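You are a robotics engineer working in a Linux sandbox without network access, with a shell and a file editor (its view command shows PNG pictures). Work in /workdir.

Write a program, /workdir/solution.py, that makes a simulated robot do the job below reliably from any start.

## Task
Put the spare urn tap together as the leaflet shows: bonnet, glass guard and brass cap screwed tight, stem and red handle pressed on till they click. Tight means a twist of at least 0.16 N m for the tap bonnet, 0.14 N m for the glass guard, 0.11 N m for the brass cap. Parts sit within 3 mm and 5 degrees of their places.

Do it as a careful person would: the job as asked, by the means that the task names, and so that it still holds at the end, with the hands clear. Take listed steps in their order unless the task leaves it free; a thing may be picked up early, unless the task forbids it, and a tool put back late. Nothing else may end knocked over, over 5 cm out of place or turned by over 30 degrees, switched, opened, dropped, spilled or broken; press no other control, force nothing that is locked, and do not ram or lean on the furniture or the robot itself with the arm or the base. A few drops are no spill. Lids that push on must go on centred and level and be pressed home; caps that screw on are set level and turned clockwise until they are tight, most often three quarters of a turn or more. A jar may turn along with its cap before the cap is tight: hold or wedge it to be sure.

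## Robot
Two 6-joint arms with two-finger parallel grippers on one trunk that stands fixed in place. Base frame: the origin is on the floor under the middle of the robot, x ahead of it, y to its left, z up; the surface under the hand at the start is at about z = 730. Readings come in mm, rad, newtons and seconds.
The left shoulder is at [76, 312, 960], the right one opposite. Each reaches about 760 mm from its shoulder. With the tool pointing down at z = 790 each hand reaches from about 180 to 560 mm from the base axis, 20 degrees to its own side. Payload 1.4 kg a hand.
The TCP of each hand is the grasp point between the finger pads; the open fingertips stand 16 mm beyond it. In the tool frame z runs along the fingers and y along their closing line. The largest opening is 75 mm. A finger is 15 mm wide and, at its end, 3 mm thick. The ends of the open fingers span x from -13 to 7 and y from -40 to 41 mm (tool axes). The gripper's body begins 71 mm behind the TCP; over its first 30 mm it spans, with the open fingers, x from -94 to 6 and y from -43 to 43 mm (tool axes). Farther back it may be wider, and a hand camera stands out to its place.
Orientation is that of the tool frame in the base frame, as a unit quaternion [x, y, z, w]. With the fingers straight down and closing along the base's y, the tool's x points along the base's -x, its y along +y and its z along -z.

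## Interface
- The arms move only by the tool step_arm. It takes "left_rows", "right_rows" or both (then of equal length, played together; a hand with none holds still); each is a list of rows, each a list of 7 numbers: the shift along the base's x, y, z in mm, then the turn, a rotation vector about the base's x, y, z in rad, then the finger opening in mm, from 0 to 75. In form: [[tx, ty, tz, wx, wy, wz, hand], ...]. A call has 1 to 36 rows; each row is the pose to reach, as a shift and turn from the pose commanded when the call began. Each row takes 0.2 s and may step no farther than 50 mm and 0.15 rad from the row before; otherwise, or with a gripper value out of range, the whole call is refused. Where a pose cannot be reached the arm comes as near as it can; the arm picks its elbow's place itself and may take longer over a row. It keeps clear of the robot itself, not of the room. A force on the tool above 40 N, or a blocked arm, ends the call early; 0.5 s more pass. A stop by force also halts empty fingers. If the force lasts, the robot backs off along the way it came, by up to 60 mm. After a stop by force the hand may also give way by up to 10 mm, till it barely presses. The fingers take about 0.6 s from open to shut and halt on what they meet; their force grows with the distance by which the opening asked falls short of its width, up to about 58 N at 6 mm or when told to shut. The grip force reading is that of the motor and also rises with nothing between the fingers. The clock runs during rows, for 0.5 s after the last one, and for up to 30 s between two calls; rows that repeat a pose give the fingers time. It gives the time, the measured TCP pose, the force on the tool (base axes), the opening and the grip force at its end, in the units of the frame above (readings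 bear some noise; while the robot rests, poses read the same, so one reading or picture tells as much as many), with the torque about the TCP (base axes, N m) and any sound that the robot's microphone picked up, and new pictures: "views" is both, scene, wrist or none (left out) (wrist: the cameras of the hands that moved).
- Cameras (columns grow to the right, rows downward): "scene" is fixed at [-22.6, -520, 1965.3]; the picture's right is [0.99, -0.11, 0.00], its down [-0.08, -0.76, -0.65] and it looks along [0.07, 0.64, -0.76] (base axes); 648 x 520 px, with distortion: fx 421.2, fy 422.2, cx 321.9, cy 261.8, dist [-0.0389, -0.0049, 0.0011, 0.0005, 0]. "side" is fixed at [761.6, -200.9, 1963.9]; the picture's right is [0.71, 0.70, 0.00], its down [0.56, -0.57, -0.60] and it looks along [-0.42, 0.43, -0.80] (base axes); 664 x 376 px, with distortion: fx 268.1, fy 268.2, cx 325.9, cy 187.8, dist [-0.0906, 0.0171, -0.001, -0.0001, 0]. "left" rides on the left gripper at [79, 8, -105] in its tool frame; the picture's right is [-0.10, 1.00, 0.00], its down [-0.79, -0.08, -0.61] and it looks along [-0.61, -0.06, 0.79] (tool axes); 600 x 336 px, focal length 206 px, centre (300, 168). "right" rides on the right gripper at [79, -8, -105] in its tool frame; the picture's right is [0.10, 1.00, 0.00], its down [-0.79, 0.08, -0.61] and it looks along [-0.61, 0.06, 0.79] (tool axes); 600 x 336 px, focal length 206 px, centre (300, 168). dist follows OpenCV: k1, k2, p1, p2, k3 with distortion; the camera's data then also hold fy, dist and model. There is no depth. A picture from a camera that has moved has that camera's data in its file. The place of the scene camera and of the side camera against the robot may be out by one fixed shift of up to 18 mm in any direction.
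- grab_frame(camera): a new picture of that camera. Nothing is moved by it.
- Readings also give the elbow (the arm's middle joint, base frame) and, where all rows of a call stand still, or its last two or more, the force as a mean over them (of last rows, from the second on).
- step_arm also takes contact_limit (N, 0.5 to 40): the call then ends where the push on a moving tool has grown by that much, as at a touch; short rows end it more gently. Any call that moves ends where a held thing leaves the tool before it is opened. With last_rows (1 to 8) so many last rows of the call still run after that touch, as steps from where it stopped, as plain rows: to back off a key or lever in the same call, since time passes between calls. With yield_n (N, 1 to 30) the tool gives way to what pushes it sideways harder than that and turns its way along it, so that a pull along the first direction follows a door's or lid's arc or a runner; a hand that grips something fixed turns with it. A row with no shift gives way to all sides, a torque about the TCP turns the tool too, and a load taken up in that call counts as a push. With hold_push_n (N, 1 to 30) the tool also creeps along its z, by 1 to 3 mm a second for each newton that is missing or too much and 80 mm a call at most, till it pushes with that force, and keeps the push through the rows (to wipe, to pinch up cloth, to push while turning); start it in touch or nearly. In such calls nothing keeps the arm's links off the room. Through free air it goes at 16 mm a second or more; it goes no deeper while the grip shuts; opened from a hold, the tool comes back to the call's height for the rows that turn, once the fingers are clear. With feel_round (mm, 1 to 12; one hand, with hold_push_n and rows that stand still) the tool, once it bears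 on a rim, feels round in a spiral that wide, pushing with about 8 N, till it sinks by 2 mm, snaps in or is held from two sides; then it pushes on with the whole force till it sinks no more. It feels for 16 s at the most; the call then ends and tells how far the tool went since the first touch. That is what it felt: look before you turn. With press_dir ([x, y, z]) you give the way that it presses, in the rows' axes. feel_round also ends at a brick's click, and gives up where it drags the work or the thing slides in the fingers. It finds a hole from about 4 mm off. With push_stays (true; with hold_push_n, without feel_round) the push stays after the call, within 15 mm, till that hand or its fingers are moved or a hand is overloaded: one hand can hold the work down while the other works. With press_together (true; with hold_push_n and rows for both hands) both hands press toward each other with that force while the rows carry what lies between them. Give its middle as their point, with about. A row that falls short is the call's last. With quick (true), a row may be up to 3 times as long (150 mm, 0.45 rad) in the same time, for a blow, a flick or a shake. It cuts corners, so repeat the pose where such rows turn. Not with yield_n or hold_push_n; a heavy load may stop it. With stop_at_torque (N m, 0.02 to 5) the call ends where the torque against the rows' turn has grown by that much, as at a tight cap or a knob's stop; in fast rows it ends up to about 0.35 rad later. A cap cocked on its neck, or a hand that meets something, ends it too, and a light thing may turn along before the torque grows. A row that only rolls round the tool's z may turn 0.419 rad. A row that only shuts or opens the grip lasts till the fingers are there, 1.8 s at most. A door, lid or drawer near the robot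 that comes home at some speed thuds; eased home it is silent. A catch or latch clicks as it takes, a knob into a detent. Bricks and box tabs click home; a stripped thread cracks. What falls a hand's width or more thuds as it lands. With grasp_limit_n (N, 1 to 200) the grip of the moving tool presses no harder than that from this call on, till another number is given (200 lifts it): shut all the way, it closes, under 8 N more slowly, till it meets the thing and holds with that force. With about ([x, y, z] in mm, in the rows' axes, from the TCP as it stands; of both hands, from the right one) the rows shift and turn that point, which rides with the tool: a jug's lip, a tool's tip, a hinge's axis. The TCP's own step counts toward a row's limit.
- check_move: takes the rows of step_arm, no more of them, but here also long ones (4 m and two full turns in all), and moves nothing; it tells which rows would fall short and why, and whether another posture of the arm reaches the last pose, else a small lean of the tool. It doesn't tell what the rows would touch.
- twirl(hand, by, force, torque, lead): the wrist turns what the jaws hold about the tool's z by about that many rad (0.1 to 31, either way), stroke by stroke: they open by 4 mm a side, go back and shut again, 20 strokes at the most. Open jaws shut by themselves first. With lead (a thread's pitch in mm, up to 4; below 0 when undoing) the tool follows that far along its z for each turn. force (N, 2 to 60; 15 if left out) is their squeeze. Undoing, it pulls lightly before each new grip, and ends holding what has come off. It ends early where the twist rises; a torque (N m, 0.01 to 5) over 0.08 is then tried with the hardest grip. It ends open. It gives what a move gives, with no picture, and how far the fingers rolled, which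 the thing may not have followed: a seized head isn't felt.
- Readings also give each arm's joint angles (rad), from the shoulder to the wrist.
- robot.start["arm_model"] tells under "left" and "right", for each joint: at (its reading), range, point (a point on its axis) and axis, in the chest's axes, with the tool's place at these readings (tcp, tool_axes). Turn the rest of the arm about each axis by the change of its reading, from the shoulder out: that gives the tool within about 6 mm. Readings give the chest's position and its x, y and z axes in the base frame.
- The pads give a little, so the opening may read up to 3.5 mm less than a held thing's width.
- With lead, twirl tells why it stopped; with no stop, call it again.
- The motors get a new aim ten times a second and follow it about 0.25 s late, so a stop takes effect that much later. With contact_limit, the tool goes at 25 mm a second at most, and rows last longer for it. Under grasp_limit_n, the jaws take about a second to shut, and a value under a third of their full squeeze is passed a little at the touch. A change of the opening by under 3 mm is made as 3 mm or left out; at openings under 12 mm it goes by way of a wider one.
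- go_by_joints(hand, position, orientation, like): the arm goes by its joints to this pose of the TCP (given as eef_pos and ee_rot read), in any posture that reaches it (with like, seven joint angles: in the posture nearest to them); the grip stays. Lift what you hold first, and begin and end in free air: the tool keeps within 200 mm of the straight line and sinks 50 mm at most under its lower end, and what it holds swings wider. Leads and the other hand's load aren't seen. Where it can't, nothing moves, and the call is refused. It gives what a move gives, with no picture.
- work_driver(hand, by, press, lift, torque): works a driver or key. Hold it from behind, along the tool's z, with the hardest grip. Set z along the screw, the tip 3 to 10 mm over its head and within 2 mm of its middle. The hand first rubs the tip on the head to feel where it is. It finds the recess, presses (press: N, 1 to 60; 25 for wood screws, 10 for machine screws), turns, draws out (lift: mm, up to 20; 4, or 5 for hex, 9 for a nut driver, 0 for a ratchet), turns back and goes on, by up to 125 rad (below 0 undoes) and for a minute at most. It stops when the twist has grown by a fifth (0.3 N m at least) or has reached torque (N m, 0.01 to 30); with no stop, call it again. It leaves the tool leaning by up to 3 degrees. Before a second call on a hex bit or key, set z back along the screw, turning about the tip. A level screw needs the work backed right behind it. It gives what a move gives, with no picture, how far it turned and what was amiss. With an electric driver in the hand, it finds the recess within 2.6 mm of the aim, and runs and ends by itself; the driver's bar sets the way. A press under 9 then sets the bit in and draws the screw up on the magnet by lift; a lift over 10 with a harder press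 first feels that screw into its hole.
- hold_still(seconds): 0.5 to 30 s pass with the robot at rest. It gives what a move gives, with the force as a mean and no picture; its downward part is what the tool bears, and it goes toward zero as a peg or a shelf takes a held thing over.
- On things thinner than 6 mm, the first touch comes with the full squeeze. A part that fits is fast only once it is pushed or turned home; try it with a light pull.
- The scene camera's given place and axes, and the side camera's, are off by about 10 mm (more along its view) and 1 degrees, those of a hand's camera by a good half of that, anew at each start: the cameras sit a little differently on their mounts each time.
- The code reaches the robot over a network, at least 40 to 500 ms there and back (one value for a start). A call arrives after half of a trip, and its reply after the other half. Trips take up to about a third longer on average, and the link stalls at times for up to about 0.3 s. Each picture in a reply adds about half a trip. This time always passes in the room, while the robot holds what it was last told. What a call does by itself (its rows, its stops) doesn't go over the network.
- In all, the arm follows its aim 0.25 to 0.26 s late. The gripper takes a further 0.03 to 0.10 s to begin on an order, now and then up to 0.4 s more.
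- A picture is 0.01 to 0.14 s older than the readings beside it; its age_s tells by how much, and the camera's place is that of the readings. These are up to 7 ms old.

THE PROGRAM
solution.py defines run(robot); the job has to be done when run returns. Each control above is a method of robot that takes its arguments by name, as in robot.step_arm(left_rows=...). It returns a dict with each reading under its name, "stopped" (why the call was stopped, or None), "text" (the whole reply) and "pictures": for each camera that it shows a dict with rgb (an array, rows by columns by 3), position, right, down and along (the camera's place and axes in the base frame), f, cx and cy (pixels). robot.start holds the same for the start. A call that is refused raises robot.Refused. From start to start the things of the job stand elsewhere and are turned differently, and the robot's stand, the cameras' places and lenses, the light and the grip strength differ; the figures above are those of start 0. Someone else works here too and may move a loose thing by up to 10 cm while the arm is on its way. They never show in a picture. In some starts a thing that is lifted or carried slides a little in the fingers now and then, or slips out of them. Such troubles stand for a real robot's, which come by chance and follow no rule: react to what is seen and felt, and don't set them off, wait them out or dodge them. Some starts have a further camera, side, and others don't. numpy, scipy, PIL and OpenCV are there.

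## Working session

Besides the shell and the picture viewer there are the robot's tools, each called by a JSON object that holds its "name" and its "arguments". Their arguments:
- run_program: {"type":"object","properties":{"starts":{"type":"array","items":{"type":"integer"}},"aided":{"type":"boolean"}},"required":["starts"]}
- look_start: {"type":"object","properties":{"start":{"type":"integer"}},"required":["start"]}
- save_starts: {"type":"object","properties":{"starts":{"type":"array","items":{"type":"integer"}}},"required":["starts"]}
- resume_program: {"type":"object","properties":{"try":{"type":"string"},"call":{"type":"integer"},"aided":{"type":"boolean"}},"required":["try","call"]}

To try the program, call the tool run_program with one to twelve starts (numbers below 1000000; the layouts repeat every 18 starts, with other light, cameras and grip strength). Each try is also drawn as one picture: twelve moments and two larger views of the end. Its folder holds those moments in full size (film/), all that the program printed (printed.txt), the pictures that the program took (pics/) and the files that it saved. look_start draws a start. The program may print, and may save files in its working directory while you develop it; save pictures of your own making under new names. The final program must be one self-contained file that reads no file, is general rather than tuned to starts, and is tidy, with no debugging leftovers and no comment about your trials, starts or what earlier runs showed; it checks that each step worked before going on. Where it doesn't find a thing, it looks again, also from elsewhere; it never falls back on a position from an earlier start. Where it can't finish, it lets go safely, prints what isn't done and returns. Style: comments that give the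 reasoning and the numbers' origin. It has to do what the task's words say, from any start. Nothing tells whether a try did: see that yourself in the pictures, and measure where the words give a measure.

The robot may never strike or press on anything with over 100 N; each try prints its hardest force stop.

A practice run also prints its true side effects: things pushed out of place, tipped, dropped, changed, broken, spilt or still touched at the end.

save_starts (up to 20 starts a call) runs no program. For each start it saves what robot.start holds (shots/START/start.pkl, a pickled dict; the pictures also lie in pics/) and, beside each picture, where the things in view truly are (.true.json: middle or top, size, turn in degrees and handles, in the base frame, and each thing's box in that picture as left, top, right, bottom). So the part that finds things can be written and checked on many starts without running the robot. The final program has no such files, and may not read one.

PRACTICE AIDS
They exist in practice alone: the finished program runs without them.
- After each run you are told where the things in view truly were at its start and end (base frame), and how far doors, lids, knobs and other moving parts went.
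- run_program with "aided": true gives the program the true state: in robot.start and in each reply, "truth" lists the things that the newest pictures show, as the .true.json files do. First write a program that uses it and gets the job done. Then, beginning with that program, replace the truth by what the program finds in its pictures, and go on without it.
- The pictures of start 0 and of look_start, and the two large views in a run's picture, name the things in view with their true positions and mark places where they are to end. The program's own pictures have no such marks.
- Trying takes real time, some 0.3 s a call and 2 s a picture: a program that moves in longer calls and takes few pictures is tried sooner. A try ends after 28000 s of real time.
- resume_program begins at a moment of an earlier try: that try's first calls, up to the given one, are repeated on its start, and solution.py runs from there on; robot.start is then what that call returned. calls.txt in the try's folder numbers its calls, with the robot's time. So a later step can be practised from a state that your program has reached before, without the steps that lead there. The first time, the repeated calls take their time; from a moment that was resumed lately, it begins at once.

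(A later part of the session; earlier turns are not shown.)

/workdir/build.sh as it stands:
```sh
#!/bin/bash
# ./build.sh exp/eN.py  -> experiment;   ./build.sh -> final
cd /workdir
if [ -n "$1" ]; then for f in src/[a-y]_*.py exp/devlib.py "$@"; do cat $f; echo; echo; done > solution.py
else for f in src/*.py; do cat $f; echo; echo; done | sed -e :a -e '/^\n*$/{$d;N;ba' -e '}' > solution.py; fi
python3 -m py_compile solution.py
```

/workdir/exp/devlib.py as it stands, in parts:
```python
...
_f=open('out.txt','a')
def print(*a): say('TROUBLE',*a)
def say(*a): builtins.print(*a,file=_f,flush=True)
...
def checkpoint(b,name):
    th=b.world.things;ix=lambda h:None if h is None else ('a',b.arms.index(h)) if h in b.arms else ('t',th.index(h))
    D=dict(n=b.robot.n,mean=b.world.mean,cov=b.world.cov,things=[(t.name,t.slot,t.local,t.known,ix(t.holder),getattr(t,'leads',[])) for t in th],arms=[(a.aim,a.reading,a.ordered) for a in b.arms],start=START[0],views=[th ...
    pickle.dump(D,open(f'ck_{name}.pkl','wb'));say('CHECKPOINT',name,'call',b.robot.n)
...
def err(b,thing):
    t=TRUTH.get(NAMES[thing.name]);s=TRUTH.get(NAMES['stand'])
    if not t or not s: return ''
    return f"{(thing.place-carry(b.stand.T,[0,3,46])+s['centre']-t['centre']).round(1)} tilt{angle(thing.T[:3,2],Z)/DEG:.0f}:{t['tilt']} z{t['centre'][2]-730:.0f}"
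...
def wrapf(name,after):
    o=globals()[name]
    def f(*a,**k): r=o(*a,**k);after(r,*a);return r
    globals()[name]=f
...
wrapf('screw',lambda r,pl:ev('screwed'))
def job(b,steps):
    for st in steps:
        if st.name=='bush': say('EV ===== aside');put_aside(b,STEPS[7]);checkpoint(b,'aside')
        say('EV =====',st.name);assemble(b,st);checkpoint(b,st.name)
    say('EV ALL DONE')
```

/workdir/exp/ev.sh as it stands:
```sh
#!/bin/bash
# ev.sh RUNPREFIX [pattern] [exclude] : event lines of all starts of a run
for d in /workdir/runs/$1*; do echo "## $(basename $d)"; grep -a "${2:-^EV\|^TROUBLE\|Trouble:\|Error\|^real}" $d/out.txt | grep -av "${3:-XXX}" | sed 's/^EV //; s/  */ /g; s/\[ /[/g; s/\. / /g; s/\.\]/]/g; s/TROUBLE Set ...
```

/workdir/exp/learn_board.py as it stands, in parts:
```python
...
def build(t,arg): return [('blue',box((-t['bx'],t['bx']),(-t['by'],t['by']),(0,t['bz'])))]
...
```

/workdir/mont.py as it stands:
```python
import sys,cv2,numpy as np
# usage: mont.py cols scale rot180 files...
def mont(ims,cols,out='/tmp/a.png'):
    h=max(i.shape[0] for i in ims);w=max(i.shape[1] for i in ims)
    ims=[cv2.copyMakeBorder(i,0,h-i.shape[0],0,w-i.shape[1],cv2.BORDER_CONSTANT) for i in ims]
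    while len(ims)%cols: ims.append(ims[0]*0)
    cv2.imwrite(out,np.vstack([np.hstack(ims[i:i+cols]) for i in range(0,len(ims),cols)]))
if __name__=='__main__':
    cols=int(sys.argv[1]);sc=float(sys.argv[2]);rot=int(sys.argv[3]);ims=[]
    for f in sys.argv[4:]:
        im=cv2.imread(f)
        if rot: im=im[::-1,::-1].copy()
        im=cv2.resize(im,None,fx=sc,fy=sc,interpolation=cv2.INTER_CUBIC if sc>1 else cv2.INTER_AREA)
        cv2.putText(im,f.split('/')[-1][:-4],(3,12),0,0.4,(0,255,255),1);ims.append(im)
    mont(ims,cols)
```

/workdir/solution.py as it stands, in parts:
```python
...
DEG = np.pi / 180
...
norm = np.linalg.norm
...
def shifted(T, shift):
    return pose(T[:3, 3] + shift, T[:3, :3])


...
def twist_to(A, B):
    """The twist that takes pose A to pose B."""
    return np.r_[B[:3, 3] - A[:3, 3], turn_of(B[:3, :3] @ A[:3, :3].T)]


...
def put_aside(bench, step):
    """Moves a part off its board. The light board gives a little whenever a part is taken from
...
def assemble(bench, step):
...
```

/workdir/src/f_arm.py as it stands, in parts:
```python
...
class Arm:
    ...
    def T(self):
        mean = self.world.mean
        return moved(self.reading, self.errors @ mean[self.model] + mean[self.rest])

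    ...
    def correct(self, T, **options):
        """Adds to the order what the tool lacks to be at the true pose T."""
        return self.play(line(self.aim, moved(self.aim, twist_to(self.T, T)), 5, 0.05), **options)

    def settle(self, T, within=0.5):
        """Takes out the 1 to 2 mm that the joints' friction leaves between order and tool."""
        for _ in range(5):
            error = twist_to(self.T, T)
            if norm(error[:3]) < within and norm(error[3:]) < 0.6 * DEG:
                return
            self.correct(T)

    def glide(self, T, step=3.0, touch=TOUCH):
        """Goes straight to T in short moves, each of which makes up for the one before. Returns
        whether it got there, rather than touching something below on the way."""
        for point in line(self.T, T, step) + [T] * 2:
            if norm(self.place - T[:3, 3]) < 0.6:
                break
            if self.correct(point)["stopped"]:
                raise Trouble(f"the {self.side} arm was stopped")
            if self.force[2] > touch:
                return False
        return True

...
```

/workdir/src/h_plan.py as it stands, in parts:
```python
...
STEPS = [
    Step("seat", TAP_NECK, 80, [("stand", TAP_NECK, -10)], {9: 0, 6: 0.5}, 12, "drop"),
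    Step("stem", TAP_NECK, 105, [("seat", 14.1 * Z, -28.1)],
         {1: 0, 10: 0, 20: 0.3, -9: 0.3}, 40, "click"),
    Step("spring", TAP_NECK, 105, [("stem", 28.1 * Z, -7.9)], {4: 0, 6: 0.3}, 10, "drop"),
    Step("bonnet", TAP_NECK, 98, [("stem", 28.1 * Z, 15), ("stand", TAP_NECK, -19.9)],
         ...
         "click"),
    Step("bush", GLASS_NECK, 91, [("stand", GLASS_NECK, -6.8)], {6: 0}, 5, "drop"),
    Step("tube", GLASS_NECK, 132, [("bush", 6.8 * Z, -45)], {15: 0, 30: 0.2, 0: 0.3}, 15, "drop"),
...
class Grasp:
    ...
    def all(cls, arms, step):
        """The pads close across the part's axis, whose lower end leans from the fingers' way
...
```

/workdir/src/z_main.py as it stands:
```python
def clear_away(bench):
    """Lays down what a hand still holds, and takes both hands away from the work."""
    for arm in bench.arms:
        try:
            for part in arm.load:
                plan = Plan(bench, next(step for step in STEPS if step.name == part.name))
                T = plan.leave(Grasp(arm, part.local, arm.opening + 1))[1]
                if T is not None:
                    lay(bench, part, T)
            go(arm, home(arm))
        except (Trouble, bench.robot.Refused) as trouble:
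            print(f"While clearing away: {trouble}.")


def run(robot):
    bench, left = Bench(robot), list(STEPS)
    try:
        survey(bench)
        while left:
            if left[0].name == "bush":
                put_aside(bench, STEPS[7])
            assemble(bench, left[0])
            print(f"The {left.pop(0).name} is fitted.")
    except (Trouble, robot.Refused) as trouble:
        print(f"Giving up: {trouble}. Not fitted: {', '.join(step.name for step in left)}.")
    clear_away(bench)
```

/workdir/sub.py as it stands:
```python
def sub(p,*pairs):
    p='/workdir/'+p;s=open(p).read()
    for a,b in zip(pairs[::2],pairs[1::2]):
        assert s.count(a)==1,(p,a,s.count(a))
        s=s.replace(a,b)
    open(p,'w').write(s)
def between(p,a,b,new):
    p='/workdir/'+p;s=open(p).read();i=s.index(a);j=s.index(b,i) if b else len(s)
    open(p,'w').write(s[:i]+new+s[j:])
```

```bash
cd /workdir
python3 - <<'E'
from sub import *
between('src/f_arm.py','    def settle(','    def glide(','''    def settle(self, T):
        """The joints stick and slip, so each small move ends some 0.7 mm beside its aim. Moves
        are made till one happens to end right over or under T."""
        for _ in range(8):
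            error = twist_to(self.T, T)
            if norm(error[:2]) < 0.5 and norm(error[3:]) < 0.7 * DEG:
                return
            self.correct(shifted(T, -0.5 * error[2] * Z))

''')
sub('src/h_plan.py','{6: 0}, 5, "drop")','{6: 0}, 10, "drop")')
sub('build.sh','for f in src/[a-y]_*.py exp/devlib.py "$@"; do cat $f; echo; echo; done > solution.py','for f in src/*.py exp/devlib.py "$@"; do [ $f = src/z_main.py ] && sed "s/^def run(robot)/def real_run(robot)/" $f || cat $f; echo; echo; done > solution.py')
between('exp/devlib.py','def job(b,steps):',None,'''def pre(name,before):
    o=globals()[name]
    def f(*a,**k): before(*a);return o(*a,**k)
    globals()[name]=f
pre('assemble',lambda b,st:say('EV =====',st.name));wrapf('assemble',lambda r,b,st:checkpoint(b,st.name))
pre('put_aside',lambda b,st:say('EV ===== aside'));wrapf('put_aside',lambda r,b,st:checkpoint(b,'aside'))
wrapf('survey',lambda r,b:(say([(n,err(b,p) if p.known else None) for n,p in b.parts.items()]),checkpoint(b,'survey')))
def job(b,steps):
    for st in steps:
        if st.name=='bush': put_aside(b,STEPS[7])
        assemble(b,st)
    say('EV ALL DONE')
''')
sub('exp/devlib.py',"def print(*a): say('TROUBLE',*a)","def print(*a): 'is fitted' in a[0] or say('TROUBLE',*a)")
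E
cat > exp/all.py <<'E'
def main(robot): real_run(robot)
E
./build.sh exp/all.py; grep -c . solution.py
```

```text
1916
```

{"name": "run_program", "arguments": {"starts": [0,1,2,4], "aided": true}}

```text
start 0: the program ran to its end; ended at 176 s after 88 calls; force stops 0; side effects: tap seat is still touched; picture: runs/020_start0/film.png
truly, at the start (base frame, mm): tap service stand middle [517.0, 15.0, 776.0], turned 4.0 degrees; silicone seat middle [557.0, 214.0, 752.0], turned 139.0 degrees; tap spring middle [608.0, 313.0, 746.0], turned 50.0 degrees; rubber bush middle [430.0, -136.0, 745.0], turned 41.0 degrees; sight glass tube middle [473.0, -240.0, 783.0], turned -90.0 degrees; tap stem middle [427.0, 319.0, 745.0], turned 25.0 degrees; tap bonnet middle [407.0, 168.0, 754.0], turned 125.0 degrees; red tap handle middle [570.0, 156.0, 741.0], turned -134.0 degrees; glass guard middle [557.0, -122.0, 750.0], turned -45.0 degrees; brass cap middle [516.0, -221.0, 746.0], turned 33.0 degrees
truly, at the end (base frame, mm): tap service stand middle [517.0, 15.0, 776.0], turned 4.0 degrees; silicone seat middle [520.0, -24.0, 829.0], turned 113.0 degrees; rubber bush middle [430.0, -136.0, 745.0], turned 41.0 degrees; sight glass tube middle [473.0, -240.0, 783.0], turned -90.0 degrees; tap stem middle [426.0, 321.0, 745.0], turned 91.0 degrees; tap bonnet middle [407.0, 168.0, 754.0], turned 125.0 degrees; red tap handle middle [570.0, 156.0, 741.0], turned -134.0 degrees; glass guard middle [557.0, -122.0, 750.0], turned -45.0 degrees; brass cap middle [516.0, -221.0, 746.0], turned 33.0 degrees; second tap parts board middle [518.0, -200.0, 744.0], turned -90.0 degrees; first tap parts board middle [518.0, 250.0, 740.0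], turned -90.0 degrees
.py", line 1866, in descend
    arm.settle(self.tool(self.height, place), 0.4)
    ~~~~~~~~~~^^^^^^^^^^^^^^^^^^^^^^^^^^^^^^^^^^^^
TypeError: Arm.settle() takes 2 positional arguments but 3 were given

start 1: the program ran to its end; ended at 167 s after 115 calls; force stops 0; side effects: tap seat is still touched; picture: runs/020_start1/film.png
truly, at the start (base frame, mm): tap service stand middle [549.0, 43.0, 776.0], turned 113.0 degrees; silicone seat middle [588.0, 267.0, 752.0], turned 163.0 degrees; tap spring middle [477.0, 262.0, 746.0], turned 90.0 degrees; rubber bush middle [527.0, -218.0, 745.0], turned -21.0 degrees; sight glass tube middle [473.0, -240.0, 783.0], turned -90.0 degrees; tap stem middle [517.0, 362.0, 737.0], turned -117.0 degrees; tap bonnet middle [524.0, 176.0, 758.0], turned -34.0 degrees; red tap handle middle [548.0, 324.0, 745.0], turned 126.0 degrees; glass guard middle [508.0, -108.0, 749.0], turned 34.0 degrees; brass cap middle [422.0, -157.0, 746.0], turned 53.0 degrees; second tap parts board middle [518.0, -200.0, 744.0], turned -90.0 degrees; first tap parts board middle [525.0, 254.0, 740.0], turned -92.0 degrees
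truly, at the end (base frame, mm): tap service stand middle [549.0, 43.0, 776.0], turned 113.0 degrees; silicone seat middle [584.0, 58.0, 829.0], turned 124.0 degrees; tap spring middle [477.0, 262.0, 746.0], turned 90.0 degrees; rubber bush middle [527.0, -218.0, 745.0], turned -21.0 degrees; sight glass tube middle [473.0, -240.0, 783.0], turned -90.0 degrees; tap stem middle [517.0, 362.0, 737.0], turned -117.0 degrees; tap bonnet middle [524.0, 176.0, 758.0], turned -34.0 degrees; red tap handle middle [548.0, 324.0, 745.0], turned 126.0 degrees; glass guard middle [508.0, -108.0, 749.0], turned 34.0 degrees; brass cap middle [422.0, -157.0, 746.0], turned 53.0 degrees; first tap parts board middle [525.0, 254.0, 740.0], turned -92.0 degrees; second tap parts board middle [518.0, -200.0, 744.0], turned -90.0 degrees; tap leaflet middle [802.0, 294.0, 863.0], turned -86.0 degrees
.py", line 1866, in descend
    arm.settle(self.tool(self.height, place), 0.4)
    ~~~~~~~~~~^^^^^^^^^^^^^^^^^^^^^^^^^^^^^^^^^^^^
TypeError: Arm.settle() takes 2 positional arguments but 3 were given

start 2: the program ran to its end; ended at 290 s after 163 calls; force stops 0; side effects: tap seat is still touched; picture: runs/020_start2/film.png
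truly, at the start (base frame, mm): tap service stand middle [511.0, -40.0, 776.0], turned -180.0 degrees; silicone seat middle [648.0, 185.0, 740.0], turned -92.0 degrees; tap spring middle [439.0, 235.0, 746.0], turned -30.0 degrees; rubber bush middle [586.0, -255.0, 745.0], turned 91.0 degrees; sight glass tube middle [473.0, -290.0, 783.0], turned -90.0 degrees; tap stem middle [623.0, 232.0, 741.0], turned -56.0 degrees; tap bonnet middle [545.0, 146.0, 758.0], turned 8.0 degrees; red tap handle middle [411.0, 126.0, 743.0], turned -122.0 degrees; glass guard middle [512.0, -340.0, 748.0], turned -77.0 degrees; brass cap middle [620.0, -181.0, 744.0], turned 165.0 degrees; first tap parts board middle [518.0, 200.0, 740.0], turned -90.0 degrees; second tap parts board middle [518.0, -250.0, 744.0], turned -90.0 degrees
truly, at the end (base frame, mm): tap service stand middle [511.0, -40.0, 776.0], turned -180.0 degrees; silicone seat middle [511.0, -2.0, 829.0], turned 31.0 degrees; tap spring middle [439.0, 235.0, 746.0], turned -30.0 degrees; rubber bush middle [586.0, -255.0, 745.0], turned 91.0 degrees; sight glass tube middle [473.0, -290.0, 783.0], turned -90.0 degrees; tap stem middle [623.0, 232.0, 741.0], turned -56.0 degrees; tap bonnet middle [545.0, 146.0, 758.0], turned 8.0 degrees; red tap handle middle [411.0, 126.0, 743.0], turned -122.0 degrees; glass guard middle [512.0, -340.0, 748.0], turned -77.0 degrees; brass cap middle [620.0, -181.0, 744.0], turned 165.0 degrees; first tap parts board middle [518.0, 200.0, 740.0], turned -90.0 degrees; second tap parts board middle [518.0, -250.0, 744.0], turned -90.0 degrees; tap leaflet middle [822.0, 265.0, 863.0], turned -88.0 degrees
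.py", line 1866, in descend
    arm.settle(self.tool(self.height, place), 0.4)
    ~~~~~~~~~~^^^^^^^^^^^^^^^^^^^^^^^^^^^^^^^^^^^^
TypeError: Arm.settle() takes 2 positional arguments but 3 were given

start 4: the program ran to its end; ended at 250 s after 151 calls; force stops 0; side effects: tap seat is still touched; picture: runs/020_start4/film.png
truly, at the start (base frame, mm): tap service stand middle [564.0, -69.0, 776.0], turned 175.0 degrees; silicone seat middle [404.0, 227.0, 741.0], turned 95.0 degrees; tap spring middle [579.0, 161.0, 746.0], turned 98.0 degrees; rubber bush middle [578.0, -299.0, 745.0], turned 34.0 degrees; sight glass tube middle [469.0, -341.0, 783.0], turned -90.0 degrees; tap stem middle [472.0, 291.0, 737.0], turned -41.0 degrees; tap bonnet middle [449.0, 168.0, 758.0], turned 69.0 degrees; red tap handle middle [522.0, 105.0, 745.0], turned 34.0 degrees; glass guard middle [608.0, -354.0, 750.0], turned -165.0 degrees; brass cap middle [448.0, -235.0, 746.0], turned -60.0 degrees; first tap parts board middle [527.0, 150.0, 740.0], turned -90.0 degrees; second tap parts board middle [514.0, -301.0, 744.0], turned -90.0 degrees
truly, at the end (base frame, mm): tap service stand middle [564.0, -69.0, 776.0], turned 175.0 degrees; silicone seat middle [569.0, -31.0, 832.0], turned -144.0 degrees; tap spring middle [579.0, 161.0, 746.0], turned 98.0 degrees; rubber bush middle [578.0, -299.0, 745.0], turned 34.0 degrees; sight glass tube middle [469.0, -341.0, 783.0], turned -90.0 degrees; tap bonnet middle [449.0, 168.0, 758.0], turned 69.0 degrees; red tap handle middle [522.0, 105.0, 745.0], turned 34.0 degrees; glass guard middle [608.0, -354.0, 750.0], turned -165.0 degrees; brass cap middle [448.0, -235.0, 746.0], turned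 -60.0 degrees; first tap parts board middle [527.0, 150.0, 740.0], turned -90.0 degrees; tap leaflet middle [774.0, 256.0, 863.0], turned -81.0 degrees; second tap parts board middle [514.0, -301.0, 744.0], turned -90.0 degrees
.py", line 1866, in descend
    arm.settle(self.tool(self.height, place), 0.4)
    ~~~~~~~~~~^^^^^^^^^^^^^^^^^^^^^^^^^^^^^^^^^^^^
TypeError: Arm.settle() takes 2 positional arguments but 3 were given
```

```bash
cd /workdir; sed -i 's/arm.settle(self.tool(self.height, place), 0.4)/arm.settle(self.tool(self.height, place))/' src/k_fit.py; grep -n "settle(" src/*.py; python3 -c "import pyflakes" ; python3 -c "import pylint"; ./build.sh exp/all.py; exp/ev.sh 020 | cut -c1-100
```

```text
src/f_arm.py:145:    def settle(self, T):
src/k_fit.py:71:        arm.settle(self.tool(self.height, place))
## 020_start0
===== seat
#53 located [558 216 752] [-0.3 1.8 -0 ] tilt0:0 z22
#53 take l a30 [3 0 16] w21 cost3.1
#75 observer 225 l a30 [2 0 16] w20
TypeError: Arm.settle() takes 2 positional arguments but 3 were given
real 165 cpu 34 MB 318
## 020_start1
===== seat
#81 located [508 273 752] [0.1 0.9 -0.1] tilt1:0 z22
#81 take l a38 [4 0 15] w21 cost3.3
#103 observer 286 l a37 [0 0 14] w21
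TypeError: Arm.settle() takes 2 positional arguments but 3 were given
real 161 cpu 35 MB 318
## 020_start2
===== seat
#52 located [649 185 741] [-0.9 1.6 0.8] tilt93:90 z10
#52 take l a128 [6 0 6] w21 cost8.6
#81 laid
!! the left arm has no free way.
#128 located [298 -171 740] [-3.1 -1.1 -0 ] tilt93:90 z10
#128 take r a60 [6 0 13] w21 cost3.7
#151 observer 225 r a60 [4 -0 15] w21
TypeError: Arm.settle() takes 2 positional arguments but 3 were given
real 272 cpu 48 MB 319
## 020_start4
===== seat
#114 located [404 228 741] [-1.1 2.6 -0.5] tilt90:90 z11
#114 take r a-45 [-8 0 17] w21 cost5.5
#138 observer 223 r a-45 [-7 0 17] w20
TypeError: Arm.settle() takes 2 positional arguments but 3 were given
real 231 cpu 46 MB 361Traceback (most recent call last):
  File "<string>", line 1, in <module>
    import pyflakes
ModuleNotFoundError: No module named 'pyflakes'
Traceback (most recent call last):
  File "<string>", line 1, in <module>
    import pylint
ModuleNotFoundError: No module named 'pylint'
```

{"name": "run_program", "arguments": {"starts": [0,1,2,4], "aided": true}}

```text
start 0: the program ran to its end; ended at 1955 s after 1093 calls; force stops 0; side effects: none; picture: runs/021_start0/film.png
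truly, at the start (base frame, mm): tap service stand middle [517.0, 15.0, 776.0], turned 4.0 degrees; silicone seat middle [557.0, 214.0, 752.0], turned 139.0 degrees; tap spring middle [608.0, 313.0, 746.0], turned 50.0 degrees; rubber bush middle [430.0, -136.0, 745.0], turned 41.0 degrees; sight glass tube middle [473.0, -240.0, 783.0], turned -90.0 degrees; tap stem middle [427.0, 319.0, 745.0], turned 25.0 degrees; tap bonnet middle [407.0, 168.0, 754.0], turned 125.0 degrees; red tap handle middle [570.0, 156.0, 741.0], turned -134.0 degrees; glass guard middle [557.0, -122.0, 750.0], turned -45.0 degrees; brass cap middle [516.0, -221.0, 746.0], turned 33.0 degrees
truly, at the end (base frame, mm): tap service stand middle [517.0, 15.0, 776.0], turned 4.0 degrees; silicone seat middle [520.0, -23.0, 810.0], turned 125.0 degrees; sight glass tube middle [516.0, 31.0, 862.0], turned -67.0 degrees; tap bonnet middle [519.0, -23.0, 828.0], turned 86.0 degrees; red tap handle middle [520.0, -23.0, 877.0], turned -177.0 degrees; glass guard middle [516.0, 30.0, 860.0], turned 137.0 degrees; brass cap middle [516.0, 30.0, 906.0], turned 47.0 degrees; first tap parts board middle [519.0, 248.0, 740.0], turned -89.0 degrees; second tap parts board middle [519.0, -202.0, 744.0], turned -91.0 degrees

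start 1: the program ran to its end; ended at 1357 s after 1014 calls; force stops 0; side effects: none; picture: runs/021_start1/film.png
truly, at the start (base frame, mm): tap service stand middle [549.0, 43.0, 776.0], turned 113.0 degrees; silicone seat middle [588.0, 267.0, 752.0], turned 163.0 degrees; tap spring middle [477.0, 262.0, 746.0], turned 90.0 degrees; rubber bush middle [527.0, -218.0, 745.0], turned -21.0 degrees; sight glass tube middle [473.0, -240.0, 783.0], turned -90.0 degrees; tap stem middle [517.0, 362.0, 737.0], turned -117.0 degrees; tap bonnet middle [524.0, 176.0, 758.0], turned -34.0 degrees; red tap handle middle [548.0, 324.0, 745.0], turned 126.0 degrees; glass guard middle [508.0, -108.0, 749.0], turned 34.0 degrees; brass cap middle [422.0, -157.0, 746.0], turned 53.0 degrees; second tap parts board middle [518.0, -200.0, 744.0], turned -90.0 degrees; first tap parts board middle [525.0, 254.0, 740.0], turned -92.0 degrees
truly, at the end (base frame, mm): tap service stand middle [549.0, 43.0, 776.0], turned 113.0 degrees; tap bonnet middle [584.0, 57.0, 828.0], turned -65.0 degrees; red tap handle middle [584.0, 58.0, 877.0], turned 116.0 degrees; glass guard middle [534.0, 36.0, 860.0], turned -155.0 degrees; brass cap middle [534.0, 36.0, 906.0], turned 60.0 degrees; first tap parts board middle [525.0, 254.0, 740.0], turned -92.0 degrees; second tap parts board middle [517.0, -201.0, 744.0], turned -90.0 degrees

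start 2: the program ran to its end; ended at 1591 s after 1363 calls; force stops 0; side effects: tap stem is still touched; picture: runs/021_start2/film.png
truly, at the start (base frame, mm): tap service stand middle [511.0, -40.0, 776.0], turned -180.0 degrees; silicone seat middle [648.0, 185.0, 740.0], turned -92.0 degrees; tap spring middle [439.0, 235.0, 746.0], turned -30.0 degrees; rubber bush middle [586.0, -255.0, 745.0], turned 91.0 degrees; sight glass tube middle [473.0, -290.0, 783.0], turned -90.0 degrees; tap stem middle [623.0, 232.0, 741.0], turned -56.0 degrees; tap bonnet middle [545.0, 146.0, 758.0], turned 8.0 degrees; red tap handle middle [411.0, 126.0, 743.0], turned -122.0 degrees; glass guard middle [512.0, -340.0, 748.0], turned -77.0 degrees; brass cap middle [620.0, -181.0, 744.0], turned 165.0 degrees; first tap parts board middle [518.0, 200.0, 740.0], turned -90.0 degrees; second tap parts board middle [518.0, -250.0, 744.0], turned -90.0 degrees
truly, at the end (base frame, mm): tap service stand middle [511.0, -40.0, 776.0], turned -180.0 degrees; silicone seat middle [512.0, -2.0, 810.0], turned 58.0 degrees; tap spring middle [441.0, 235.0, 746.0], turned -31.0 degrees; rubber bush middle [586.0, -255.0, 745.0], turned 91.0 degrees; sight glass tube middle [473.0, -290.0, 783.0], turned -90.0 degrees; tap stem middle [282.0, 379.0, 901.0], turned -19.0 degrees; tap bonnet middle [546.0, 146.0, 758.0], turned 8.0 degrees; red tap handle middle [412.0, 127.0, 743.0], turned -121.0 degrees; glass guard middle [512.0, -340.0, 748.0], turned -77.0 degrees; brass cap middle [620.0, -181.0, 744.0], turned 165.0 degrees; second tap parts board middle [518.0, -250.0, 744.0], turned -90.0 degrees; first tap parts board middle [520.0, 200.0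, 740.0], turned -90.0 degrees

start 4: the program ran to its end; ended at 1446 s after 1025 calls; force stops 0; side effects: none; picture: runs/021_start4/film.png
truly, at the start (base frame, mm): tap service stand middle [564.0, -69.0, 776.0], turned 175.0 degrees; silicone seat middle [404.0, 227.0, 741.0], turned 95.0 degrees; tap spring middle [579.0, 161.0, 746.0], turned 98.0 degrees; rubber bush middle [578.0, -299.0, 745.0], turned 34.0 degrees; sight glass tube middle [469.0, -341.0, 783.0], turned -90.0 degrees; tap stem middle [472.0, 291.0, 737.0], turned -41.0 degrees; tap bonnet middle [449.0, 168.0, 758.0], turned 69.0 degrees; red tap handle middle [522.0, 105.0, 745.0], turned 34.0 degrees; glass guard middle [608.0, -354.0, 750.0], turned -165.0 degrees; brass cap middle [448.0, -235.0, 746.0], turned -60.0 degrees; first tap parts board middle [527.0, 150.0, 740.0], turned -90.0 degrees; second tap parts board middle [514.0, -301.0, 744.0], turned -90.0 degrees
truly, at the end (base frame, mm): tap service stand middle [564.0, -69.0, 776.0], turned 175.0 degrees; silicone seat middle [567.0, -31.0, 810.0], turned -135.0 degrees; rubber bush middle [563.0, -85.0, 821.0], turned 66.0 degrees; sight glass tube middle [562.0, -85.0, 862.0], turned -61.0 degrees; tap bonnet middle [568.0, -31.0, 828.0], turned 48.0 degrees; red tap handle middle [567.0, -31.0, 877.0], turned 174.0 degrees; glass guard middle [563.0, -85.0, 860.0], turned -174.0 degrees; brass cap middle [563.0, -85.0, 906.0], turned -30.0 degrees; second tap parts board middle [515.0, -301.0, 744.0], turned -90.0 degrees; first tap parts board middle [527.0, 149.0, 740.0], turned -90.0 degrees
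```

```bash
cd /workdir; exp/ev.sh 021 "^EV\|^TROUBLE\|Trouble:\|Error\|^real" "descend True\|observer\|located\|pushing\|turning\|pressed\|screwed" | cut -c1-100 | head -230
```

```text
## 021_start0
===== seat
#52 take l a30 [3 0 16] w21 cost3.1
#100 entered h90.6 true(0,-0,z92 yaw116 tilt2)
#103 gauge -0.7 true(0,-0,z80 yaw118 tilt0)
===== stem
#107 take l a82 [8 0 12] w7 cost4.1
#163 entered h105.5 true(0,-1,z106 yaw132 tilt0)
#166 gauge 0.9 true(0,-1,z106 yaw133 tilt0)
===== spring
#196 take l a38 [2 0 16] w13 cost1.7
#251 entered h104.8 true(0,-1,z106 yaw26 tilt6)
#254 gauge -0.2 true(-1,-0,z105 yaw25 tilt0)
===== bonnet
#258 take r a30 [-5 0 2] w35 cost1.1
#310 entered h111.2 true(1,-0,z112 yaw96 tilt0)
#324 descend False h102.4 gate107.2 until96.0 F6.9
#328 entered h103.2 true(0,1,z104 yaw97 tilt0)
#331 gauge 5.3 true(0,1,z104 yaw97 tilt0)
#438 gauge -0.8 true(-1,1,z98 yaw82 tilt0)
===== handle
#442 take l a-68 [3 0 9] w17 cost8.1
#477 laid
#481 take r a60 [3 0 16] w17 cost3.8
!! the handle is not where it was.
#497 take r a60 [3 0 16] w17 cost4.0
#554 entered h147.6 true(0,-0,z148 yaw-180 tilt0)
#557 gauge 0.9 true(0,1,z148 yaw-180 tilt0)
===== aside
#585 take r a-75 [-6 0 9] w25 cost5.5
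#616 laid
===== bush
#620 take l a30 [2 0 19] w20 cost2.9
#669 entered h93.8 true(0,-0,z94 yaw52 tilt1)
#672 gauge -0.6 true(0,-0,z91 yaw52 tilt0)
===== tube
#677 take r a38 [8 0 20] w12 cost1.3
#717 descend False h138.7 gate142.5 until132.0 F9.1
#744 entered h132.4 true(-1,-0,z132 yaw-71 tilt0)
#747 gauge -1.2 true(-1,-0,z132 yaw-71 tilt0)
===== guard
#751 take l a60 [3 0 11] w25 cost2.0
#823 entered h142.0 true(0,-0,z142 yaw133 tilt1)
#838 descend False h133.3 gate139.7 until128.0 F15.7
#846 entered h135.2 true(0,-0,z136 yaw134 tilt0)
#849 gauge 5.5 true(0,-0,z136 yaw134 tilt0)
#938 gauge -0.3 true(0,-0,z130 yaw133 tilt0)
===== cap
#943 take r a38 [0 0 13] w31 cost1.7
#995 descend False h178.6 gate186.2 until174.0 F9.9
#1002 entered h181.2 true(0,-0,z182 yaw43 tilt0)
#1005 gauge 5.7 true(0,-1,z182 yaw43 tilt0)
#1091 gauge -0.4 true(0,-1,z176 yaw43 tilt0)
real 2091 cpu 127 MB 320
## 021_start1
===== seat
#52 take l a38 [4 0 15] w21 cost3.2
#101 entered h92.1 true(-0,-1,z93 yaw13 tilt1)
#104 gauge -4.3 true(-1,0,z80 yaw8 tilt0)
===== stem
#108 take l a90 [-0 0 14] w7 cost5.6
#156 entered h105.2 true(-1,-1,z106 yaw152 tilt1)
#160 gauge 0.4 true(-1,-1,z106 yaw153 tilt0)
===== spring
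#190 take l a38 [1 0 17] w13 cost2.0
#246 entered h104.9 true(0,-0,z105 yaw-27 tilt1)
#249 gauge -0.1 true(-0,-1,z105 yaw-27 tilt0)
===== bonnet
#254 take l a38 [-6 0 2] w35 cost1.2
#321 entered h110.7 true(-0,-1,z112 yaw-165 tilt0)
#344 descend False h100.3 gate107.2 until96.0 F13.1
#352 entered h103.1 true(-0,-1,z104 yaw-165 tilt0)
#355 gauge 5.5 true(-0,-1,z104 yaw-164 tilt0)
#433 gauge -0.4 true(0,-1,z98 yaw-178 tilt0)
===== handle
#439 take l a113 [3 0 9] w17 cost6.7
#472 laid
#478 take r a60 [3 0 16] w17 cost2.7
#530 entered h147.9 true(1,-1,z148 yaw3 tilt1)
#533 gauge 1.0 true(0,-1,z148 yaw4 tilt0)
===== aside
#566 take r a97 [3 0 7] w25 cost5.5
#599 laid
===== bush
#603 take r a38 [2 0 18] w20 cost3.6
#643 entered h93.1 true(2,-1,z94 yaw-38 tilt1)
#646 gauge -0.4 true(1,-0,z91 yaw-38 tilt0)
===== tube
#650 take r a38 [8 0 20] w12 cost1.4
#694 entered h132.3 true(-0,-1,z133 yaw-173 tilt0)
#697 gauge -1.1 true(-0,-1,z132 yaw-173 tilt0)
===== guard
#702 take l a60 [3 0 11] w25 cost2.1
#769 entered h144.4 true(-2,-2,z145 yaw94 tilt0)
#781 descend False h132.9 gate139.7 until128.0 F10.2
#787 entered h135.8 true(-1,-1,z136 yaw91 tilt0)
#790 gauge 5.7 true(-1,0,z136 yaw91 tilt0)
#870 gauge 1.0 true(-1,0,z130 yaw92 tilt0)
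===== cap
#875 take l a38 [0 0 10] w31 cost1.4
#918 descend False h180.0 gate186.2 until174.0 F8.3
#921 entered h181.0 true(-1,-1,z182 yaw-38 tilt0)
#924 gauge 5.5 true(-1,-1,z182 yaw-38 tilt0)
#1012 gauge 0.0 true(-1,0,z176 yaw-53 tilt0)
real 1474 cpu 116 MB 319
## 021_start2
===== seat
#52 take l a120 [6 0 3] w21 cost8.4
#85 laid
#90 take r a60 [6 0 16] w21 cost4.4
#135 entered h87.6 true(-0,1,z91 yaw-128 tilt180)
#139 gauge -2.6 true(-0,1,z80 yaw-128 tilt180)
===== stem
#143 take l a-30 [-11 0 31] w7 cost2.9
#191 descend False h119.6 gate122.3 until103.0 F9.8
#214 descend False h120.3 gate122.3 until103.0 F7.6
#237 descend False h121.1 gate122.2 until103.0 F6.6
#260 descend False h119.2 gate122.2 until103.0 F9.2
#284 descend False h121.4 gate122.2 until103.0 F6.2
#304 descend False h121.2 gate122.2 until103.0 F6.7
#329 descend False h119.1 gate122.2 until103.0 F8.5
#352 descend False h120.9 gate122.2 until103.0 F7.4
!! the stem does not go into its place.
!! the left arm was stopped on its way.
#385 descend False h120.7 gate122.2 until103.0 F7.3
#412 descend False h120.9 gate122.2 until103.0 F6.9
#435 descend False h121.6 gate122.2 until103.0 F6.4
#455 descend False h119.8 gate122.2 until103.0 F7.8
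#479 descend False h119.8 gate122.2 until103.0 F7.0
#500 descend False h120.6 gate122.2 until103.0 F6.2
#522 descend False h119.0 gate122.2 until103.0 F8.9
#547 descend False h120.9 gate122.2 until103.0 F8.8
!! the stem does not go into its place.
#579 descend False h120.4 gate122.4 until103.0 F6.3
#600 descend False h120.1 gate122.5 until103.0 F10.1
#624 descend False h120.4 gate122.5 until103.0 F8.8
#651 descend False h119.5 gate122.4 until103.0 F7.0
#675 descend False h120.8 gate122.4 until103.0 F7.0
#702 descend False h119.8 gate122.4 until103.0 F6.3
#722 descend False h120.3 gate122.4 until103.0 F7.7
#742 descend False h118.6 gate122.4 until103.0 F9.1
!! the stem does not go into its place.
#778 descend False h119.2 gate122.4 until103.0 F7.4
#798 descend False h121.5 gate122.4 until103.0 F6.5
#817 descend False h119.7 gate122.4 until103.0 F7.4
#843 descend False h119.8 gate122.4 until103.0 F9.1
#866 descend False h119.1 gate122.4 until103.0 F9.9
#894 descend False h119.8 gate122.4 until103.0 F8.2
#920 descend False h120.7 gate122.4 until103.0 F7.3
#950 descend False h118.8 gate122.4 until103.0 F11.9
!! the stem does not go into its place.
#985 descend False h118.5 gate122.4 until103.0 F8.9
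#1010 descend False h119.7 gate122.4 until103.0 F8.3
#1033 descend False h119.6 gate122.4 until103.0 F8.1
#1054 descend False h121.2 gate122.4 until103.0 F6.3
#1078 descend False h118.6 gate122.4 until103.0 F8.0
#1101 descend False h118.7 gate122.4 until103.0 F10.8
#1127 descend False h119.2 gate122.4 until103.0 F8.6
#1154 descend False h119.6 gate122.4 until103.0 F7.8
!! the stem does not go into its place.
#1187 descend False h120.1 gate122.4 until103.0 F6.2
#1214 descend False h118.5 gate122.4 until103.0 F9.8
#1243 descend False h118.8 gate122.4 until103.0 F11.2
#1267 descend False h120.6 gate122.3 until103.0 F8.6
#1292 descend False h119.6 gate122.3 until103.0 F6.5
#1314 descend False h120.7 gate122.2 until103.0 F8.1
#1335 descend False h120.2 gate122.2 until103.0 F7.8
#1356 descend False h121.3 gate122.1 until103.0 F6.1
!! the stem does not go into its place.
TROUBLE Giving up: the stem does not go into its place Not fitted: stem, spring, bonnet, handle, bus
real 1913 cpu 122 MB 317
## 021_start4
===== seat
#52 take r a-45 [-8 0 20] w21 cost5.4
#100 descend False h92.6 gate97.3 until85.0 F6.3
#104 entered h87.6 true(-1,-0,z89 yaw51 tilt1)
#107 gauge 0.3 true(-1,-0,z80 yaw50 tilt0)
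===== stem
#112 take l a-60 [-2 0 14] w7 cost6.2
#169 entered h105.2 true(-1,-0,z106 yaw-166 tilt1)
#172 gauge 0.8 true(-1,1,z106 yaw-167 tilt0)
===== spring
#201 take l a45 [3 0 15] w13 cost1.9
#255 entered h104.8 true(-3,1,z106 yaw-96 tilt1)
#258 gauge -0.4 true(-1,1,z105 yaw-97 tilt0)
===== bonnet
#262 take r a45 [-6 0 3] w35 cost1.3
#314 entered h110.7 true(0,-0,z112 yaw-129 tilt1)
#329 descend False h102.3 gate107.2 until96.0 F6.6
#334 entered h103.2 true(-1,-0,z104 yaw-129 tilt0)
#337 gauge 5.2 true(-1,-0,z104 yaw-129 tilt0)
#418 gauge -0.7 true(0,-0,z98 yaw-127 tilt0)
===== handle
#423 take l a113 [3 0 9] w17 cost7.9
#456 laid
!! the left arm has no free way.
!! the right arm was stopped on its way.
#467 take r a60 [3 0 16] w17 cost3.6
#513 entered h147.5 true(-1,-1,z148 yaw-2 tilt0)
#516 gauge 1.5 true(-1,-0,z148 yaw-2 tilt0)
===== aside
#550 take r a75 [3 0 9] w25 cost6.4
#581 laid
===== bush
#585 take r a30 [2 0 19] w20 cost2.8
#629 entered h92.8 true(1,-0,z93 yaw-106 tilt1)
#632 gauge -0.5 true(1,-0,z91 yaw-106 tilt0)
===== tube
#636 take r a30 [6 0 21] w12 cost1.2
#678 descend False h137.8 gate142.6 until132.0 F7.0
#705 entered h132.1 true(-0,-0,z133 yaw123 tilt0)
#708 gauge 1.1 true(-0,-0,z132 yaw123 tilt0)
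===== guard
#712 take r a60 [3 0 11] w25 cost2.0
!! the left arm has no free way.
#784 entered h143.8 true(-0,-0,z145 yaw6 tilt0)
#798 descend False h134.0 gate139.7 until128.0 F8.2
#804 entered h136.3 true(-3,-2,z137 yaw10 tilt5)
#807 gauge 5.7 true(1,-0,z136 yaw11 tilt0)
#887 gauge 0.3 true(1,-0,z130 yaw11 tilt0)
===== cap
#892 take r a38 [0 0 10] w31 cost1.6
#932 descend False h179.7 gate186.4 until174.0 F7.4
#935 entered h181.0 true(-0,-0,z182 yaw170 tilt0)
#938 gauge 6.4 true(-0,-0,z182 yaw170 tilt0)
#1023 gauge 0.1 true(-0,-0,z176 yaw155 tilt0)
real 1537 cpu 116 MB 318
```

View /workdir/runs/021_start0/film.png

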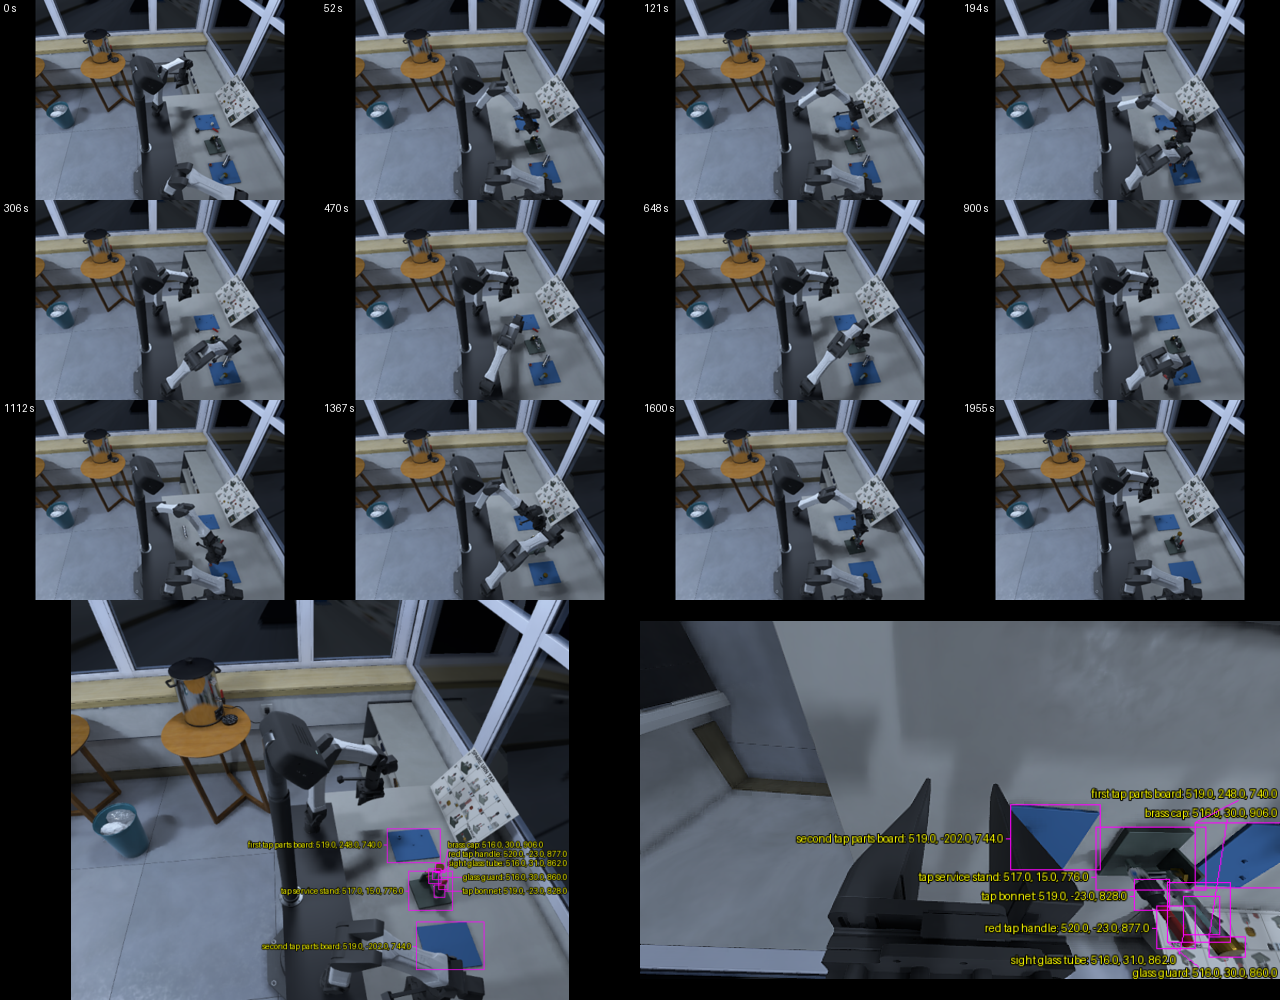

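```bash
cd /workdir; grep -a "sight\|^EV\|TRUTH" runs/021_start2/out.txt | head -36 | sed 's/  */ /g' | cut -c1-150; python3 mont.py 6 0.7 0 $(ls runs/021_start2/v*seat*.jpg | head -24)
```

```text
EV ===== seat
 sight l seat sup0.42 seen1.00 moved [ 0.1 -0. -0.5 -0.5 0. 0.5] err [-0.1 0.8 -0.1] tilt89:90 z10
 sight l seat sup0.45 seen1.00 moved [-0.1 0. 0.5 0.1 0.4 0.1] err [-0.5 1. 0.4] tilt90:90 z10
EV #52 located [649. 186. 741.] [-0.5 1. 0.4] tilt90:90 z10
EV #52 take l a120 [6. 0. 3.] w21 cost8.4
 sight l seat sup0.38 seen1.00 moved [ 0.1 0.1 0.1 -0.2 -0.1 -0.3] err [-0.3 1.1 0.5] tilt90:90 z10
 sight l seat sup0.33 seen1.00 moved [-0. 0.3 -0.1 0.2 0.9 -0.2] err [-0.2 1.4 0.4] tilt90:90 z10
 sight l seat sup0.29 seen1.00 moved [ 0. -0.6 0.1 0. 0.7 -0.2] err [-0.3 0.7 0.5] tilt91:90 z10
 sight l seat sup0.32 seen0.73 moved [ 0.3 0. 0.1 -0. -0. -0. ] err [0.9 1.5 2.2] tilt92:91 z40
 sight l seat sup0.64 seen0.73 moved [ 0.2 -0.2 -0.3 0.3 0.2 -0. ] err [-2.4 -0.4 1.4] tilt91:89 z30
EV #85 laid
 sight r seat sup0.34 seen0.89 moved [ 0. 0.2 -0.1 0.1 -0. -0.4] err [-0.8 -1.6 -1.8] tilt93:90 z10
 sight r seat sup0.37 seen1.00 moved [-0. -0.2 0. -0.2 0.3 0. ] err [-0.8 -1.9 -1.7] tilt93:90 z10
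EV #90 located [ 301. -173. 739.] [-0.8 -1.9 -1.7] tilt93:90 z10
EV #90 take r a60 [ 6. 0. 16.] w21 cost4.4
 sight r seat sup0.51 seen1.00 moved [ 0.1 -0.5 0.4 -0.2 -0.1 0.7] err [-0.7 -2.3 -1.4] tilt93:90 z10
 sight r seat sup0.46 seen1.00 moved [ 0.2 -0.1 0.3 -0.9 -1.4 -0.7] err [-0.4 -2.5 -1. ] tilt94:90 z10
 sight r seat sup0.47 seen1.00 moved [-0.2 0.2 0.3 -1.3 -0.2 0.2] err [-0.6 -2.2 -0.8] tilt96:90 z10
 sight r seat sup0.54 seen0.72 moved [ 0.1 -0.4 0.1 -0.6 -0.3 -0. ] err [-0.6 -2.5 -1. ] tilt96:90 z44
 sight r seat sup0.33 seen0.70 moved [ 0.2 0.1 -0.1 -0.5 0.5 0. ] err [ 0.3 0. -1.4] tilt1:174 z122
EV #113 observer 227 r a61 [ 6. 0. 15.] w21
 sight l seat sup0.38 seen0.59 moved [ 1. 0.9 -1.4 3.6 -4.2 0. ] err [ 1.2 0.4 -4.1] tilt5:173 z113
 sight r seat sup0.22 seen0.77 moved [-0. 0. 0. -0. -0.1 0. ] err [ 1.2 0.4 -4. ] tilt5:173 z113
 sight l seat sup0.39 seen0.44 moved [ 0.1 0.2 -0.3 0.9 -1. 0. ] err [ 0.8 0.5 -4.3] tilt1:178 z104
 sight r seat sup0.30 seen0.68 moved [ 0. 0. 0.3 -0.1 -0.1 0. ] err [ 0.7 0.7 -3.9] tilt1:178 z104
EV #133 descend True h87.3 gate97.3 until88.2 F-0.6
 sight l seat sup0.35 seen0.08 BAD moved [0. 0. 0. 0. 0. 0.] err [ 0.5 0.6 -3.7] tilt0:180 z91
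 sight r seat sup0.28 seen0.50 moved [ 0. 0. 0.1 -0. -0. 0. ] err [ 0.6 0.4 -3.4] tilt0:180 z91
EV #135 entered h87.6 true(-0,1,z91 yaw-128 tilt180)
 TRUTH moved silicone seat [511.0, -3.0, 821.0] [511.0, -3.0, 810.0] tilt 180
 sight r seat sup0.20 seen0.53 BAD moved [0. 0. 0. 0. 0. 0.] err [-0.1 0.9 4. ] tilt0:180 z80
 sight l seat sup0.27 seen0.35 moved [ 0. 0. -6.6 -0. -0. 0. ] err [-0.1 0.9 -2.6] tilt0:180 z80
EV #139 gauge -2.6 true(-0,1,z80 yaw-128 tilt180)
EV ===== stem
 sight l stem sup0.64 seen1.00 moved [ 0. 0. -0.1 0.2 0.1 -0.2] err [-1.1 1.2 -0.2] tilt74:76 z11
 sight l stem sup0.62 seen1.00 moved [ 0. 0. 0. -0.9 -0.2 0.4] err [-1. 1.3 -0.2] tilt75:76 z11
```

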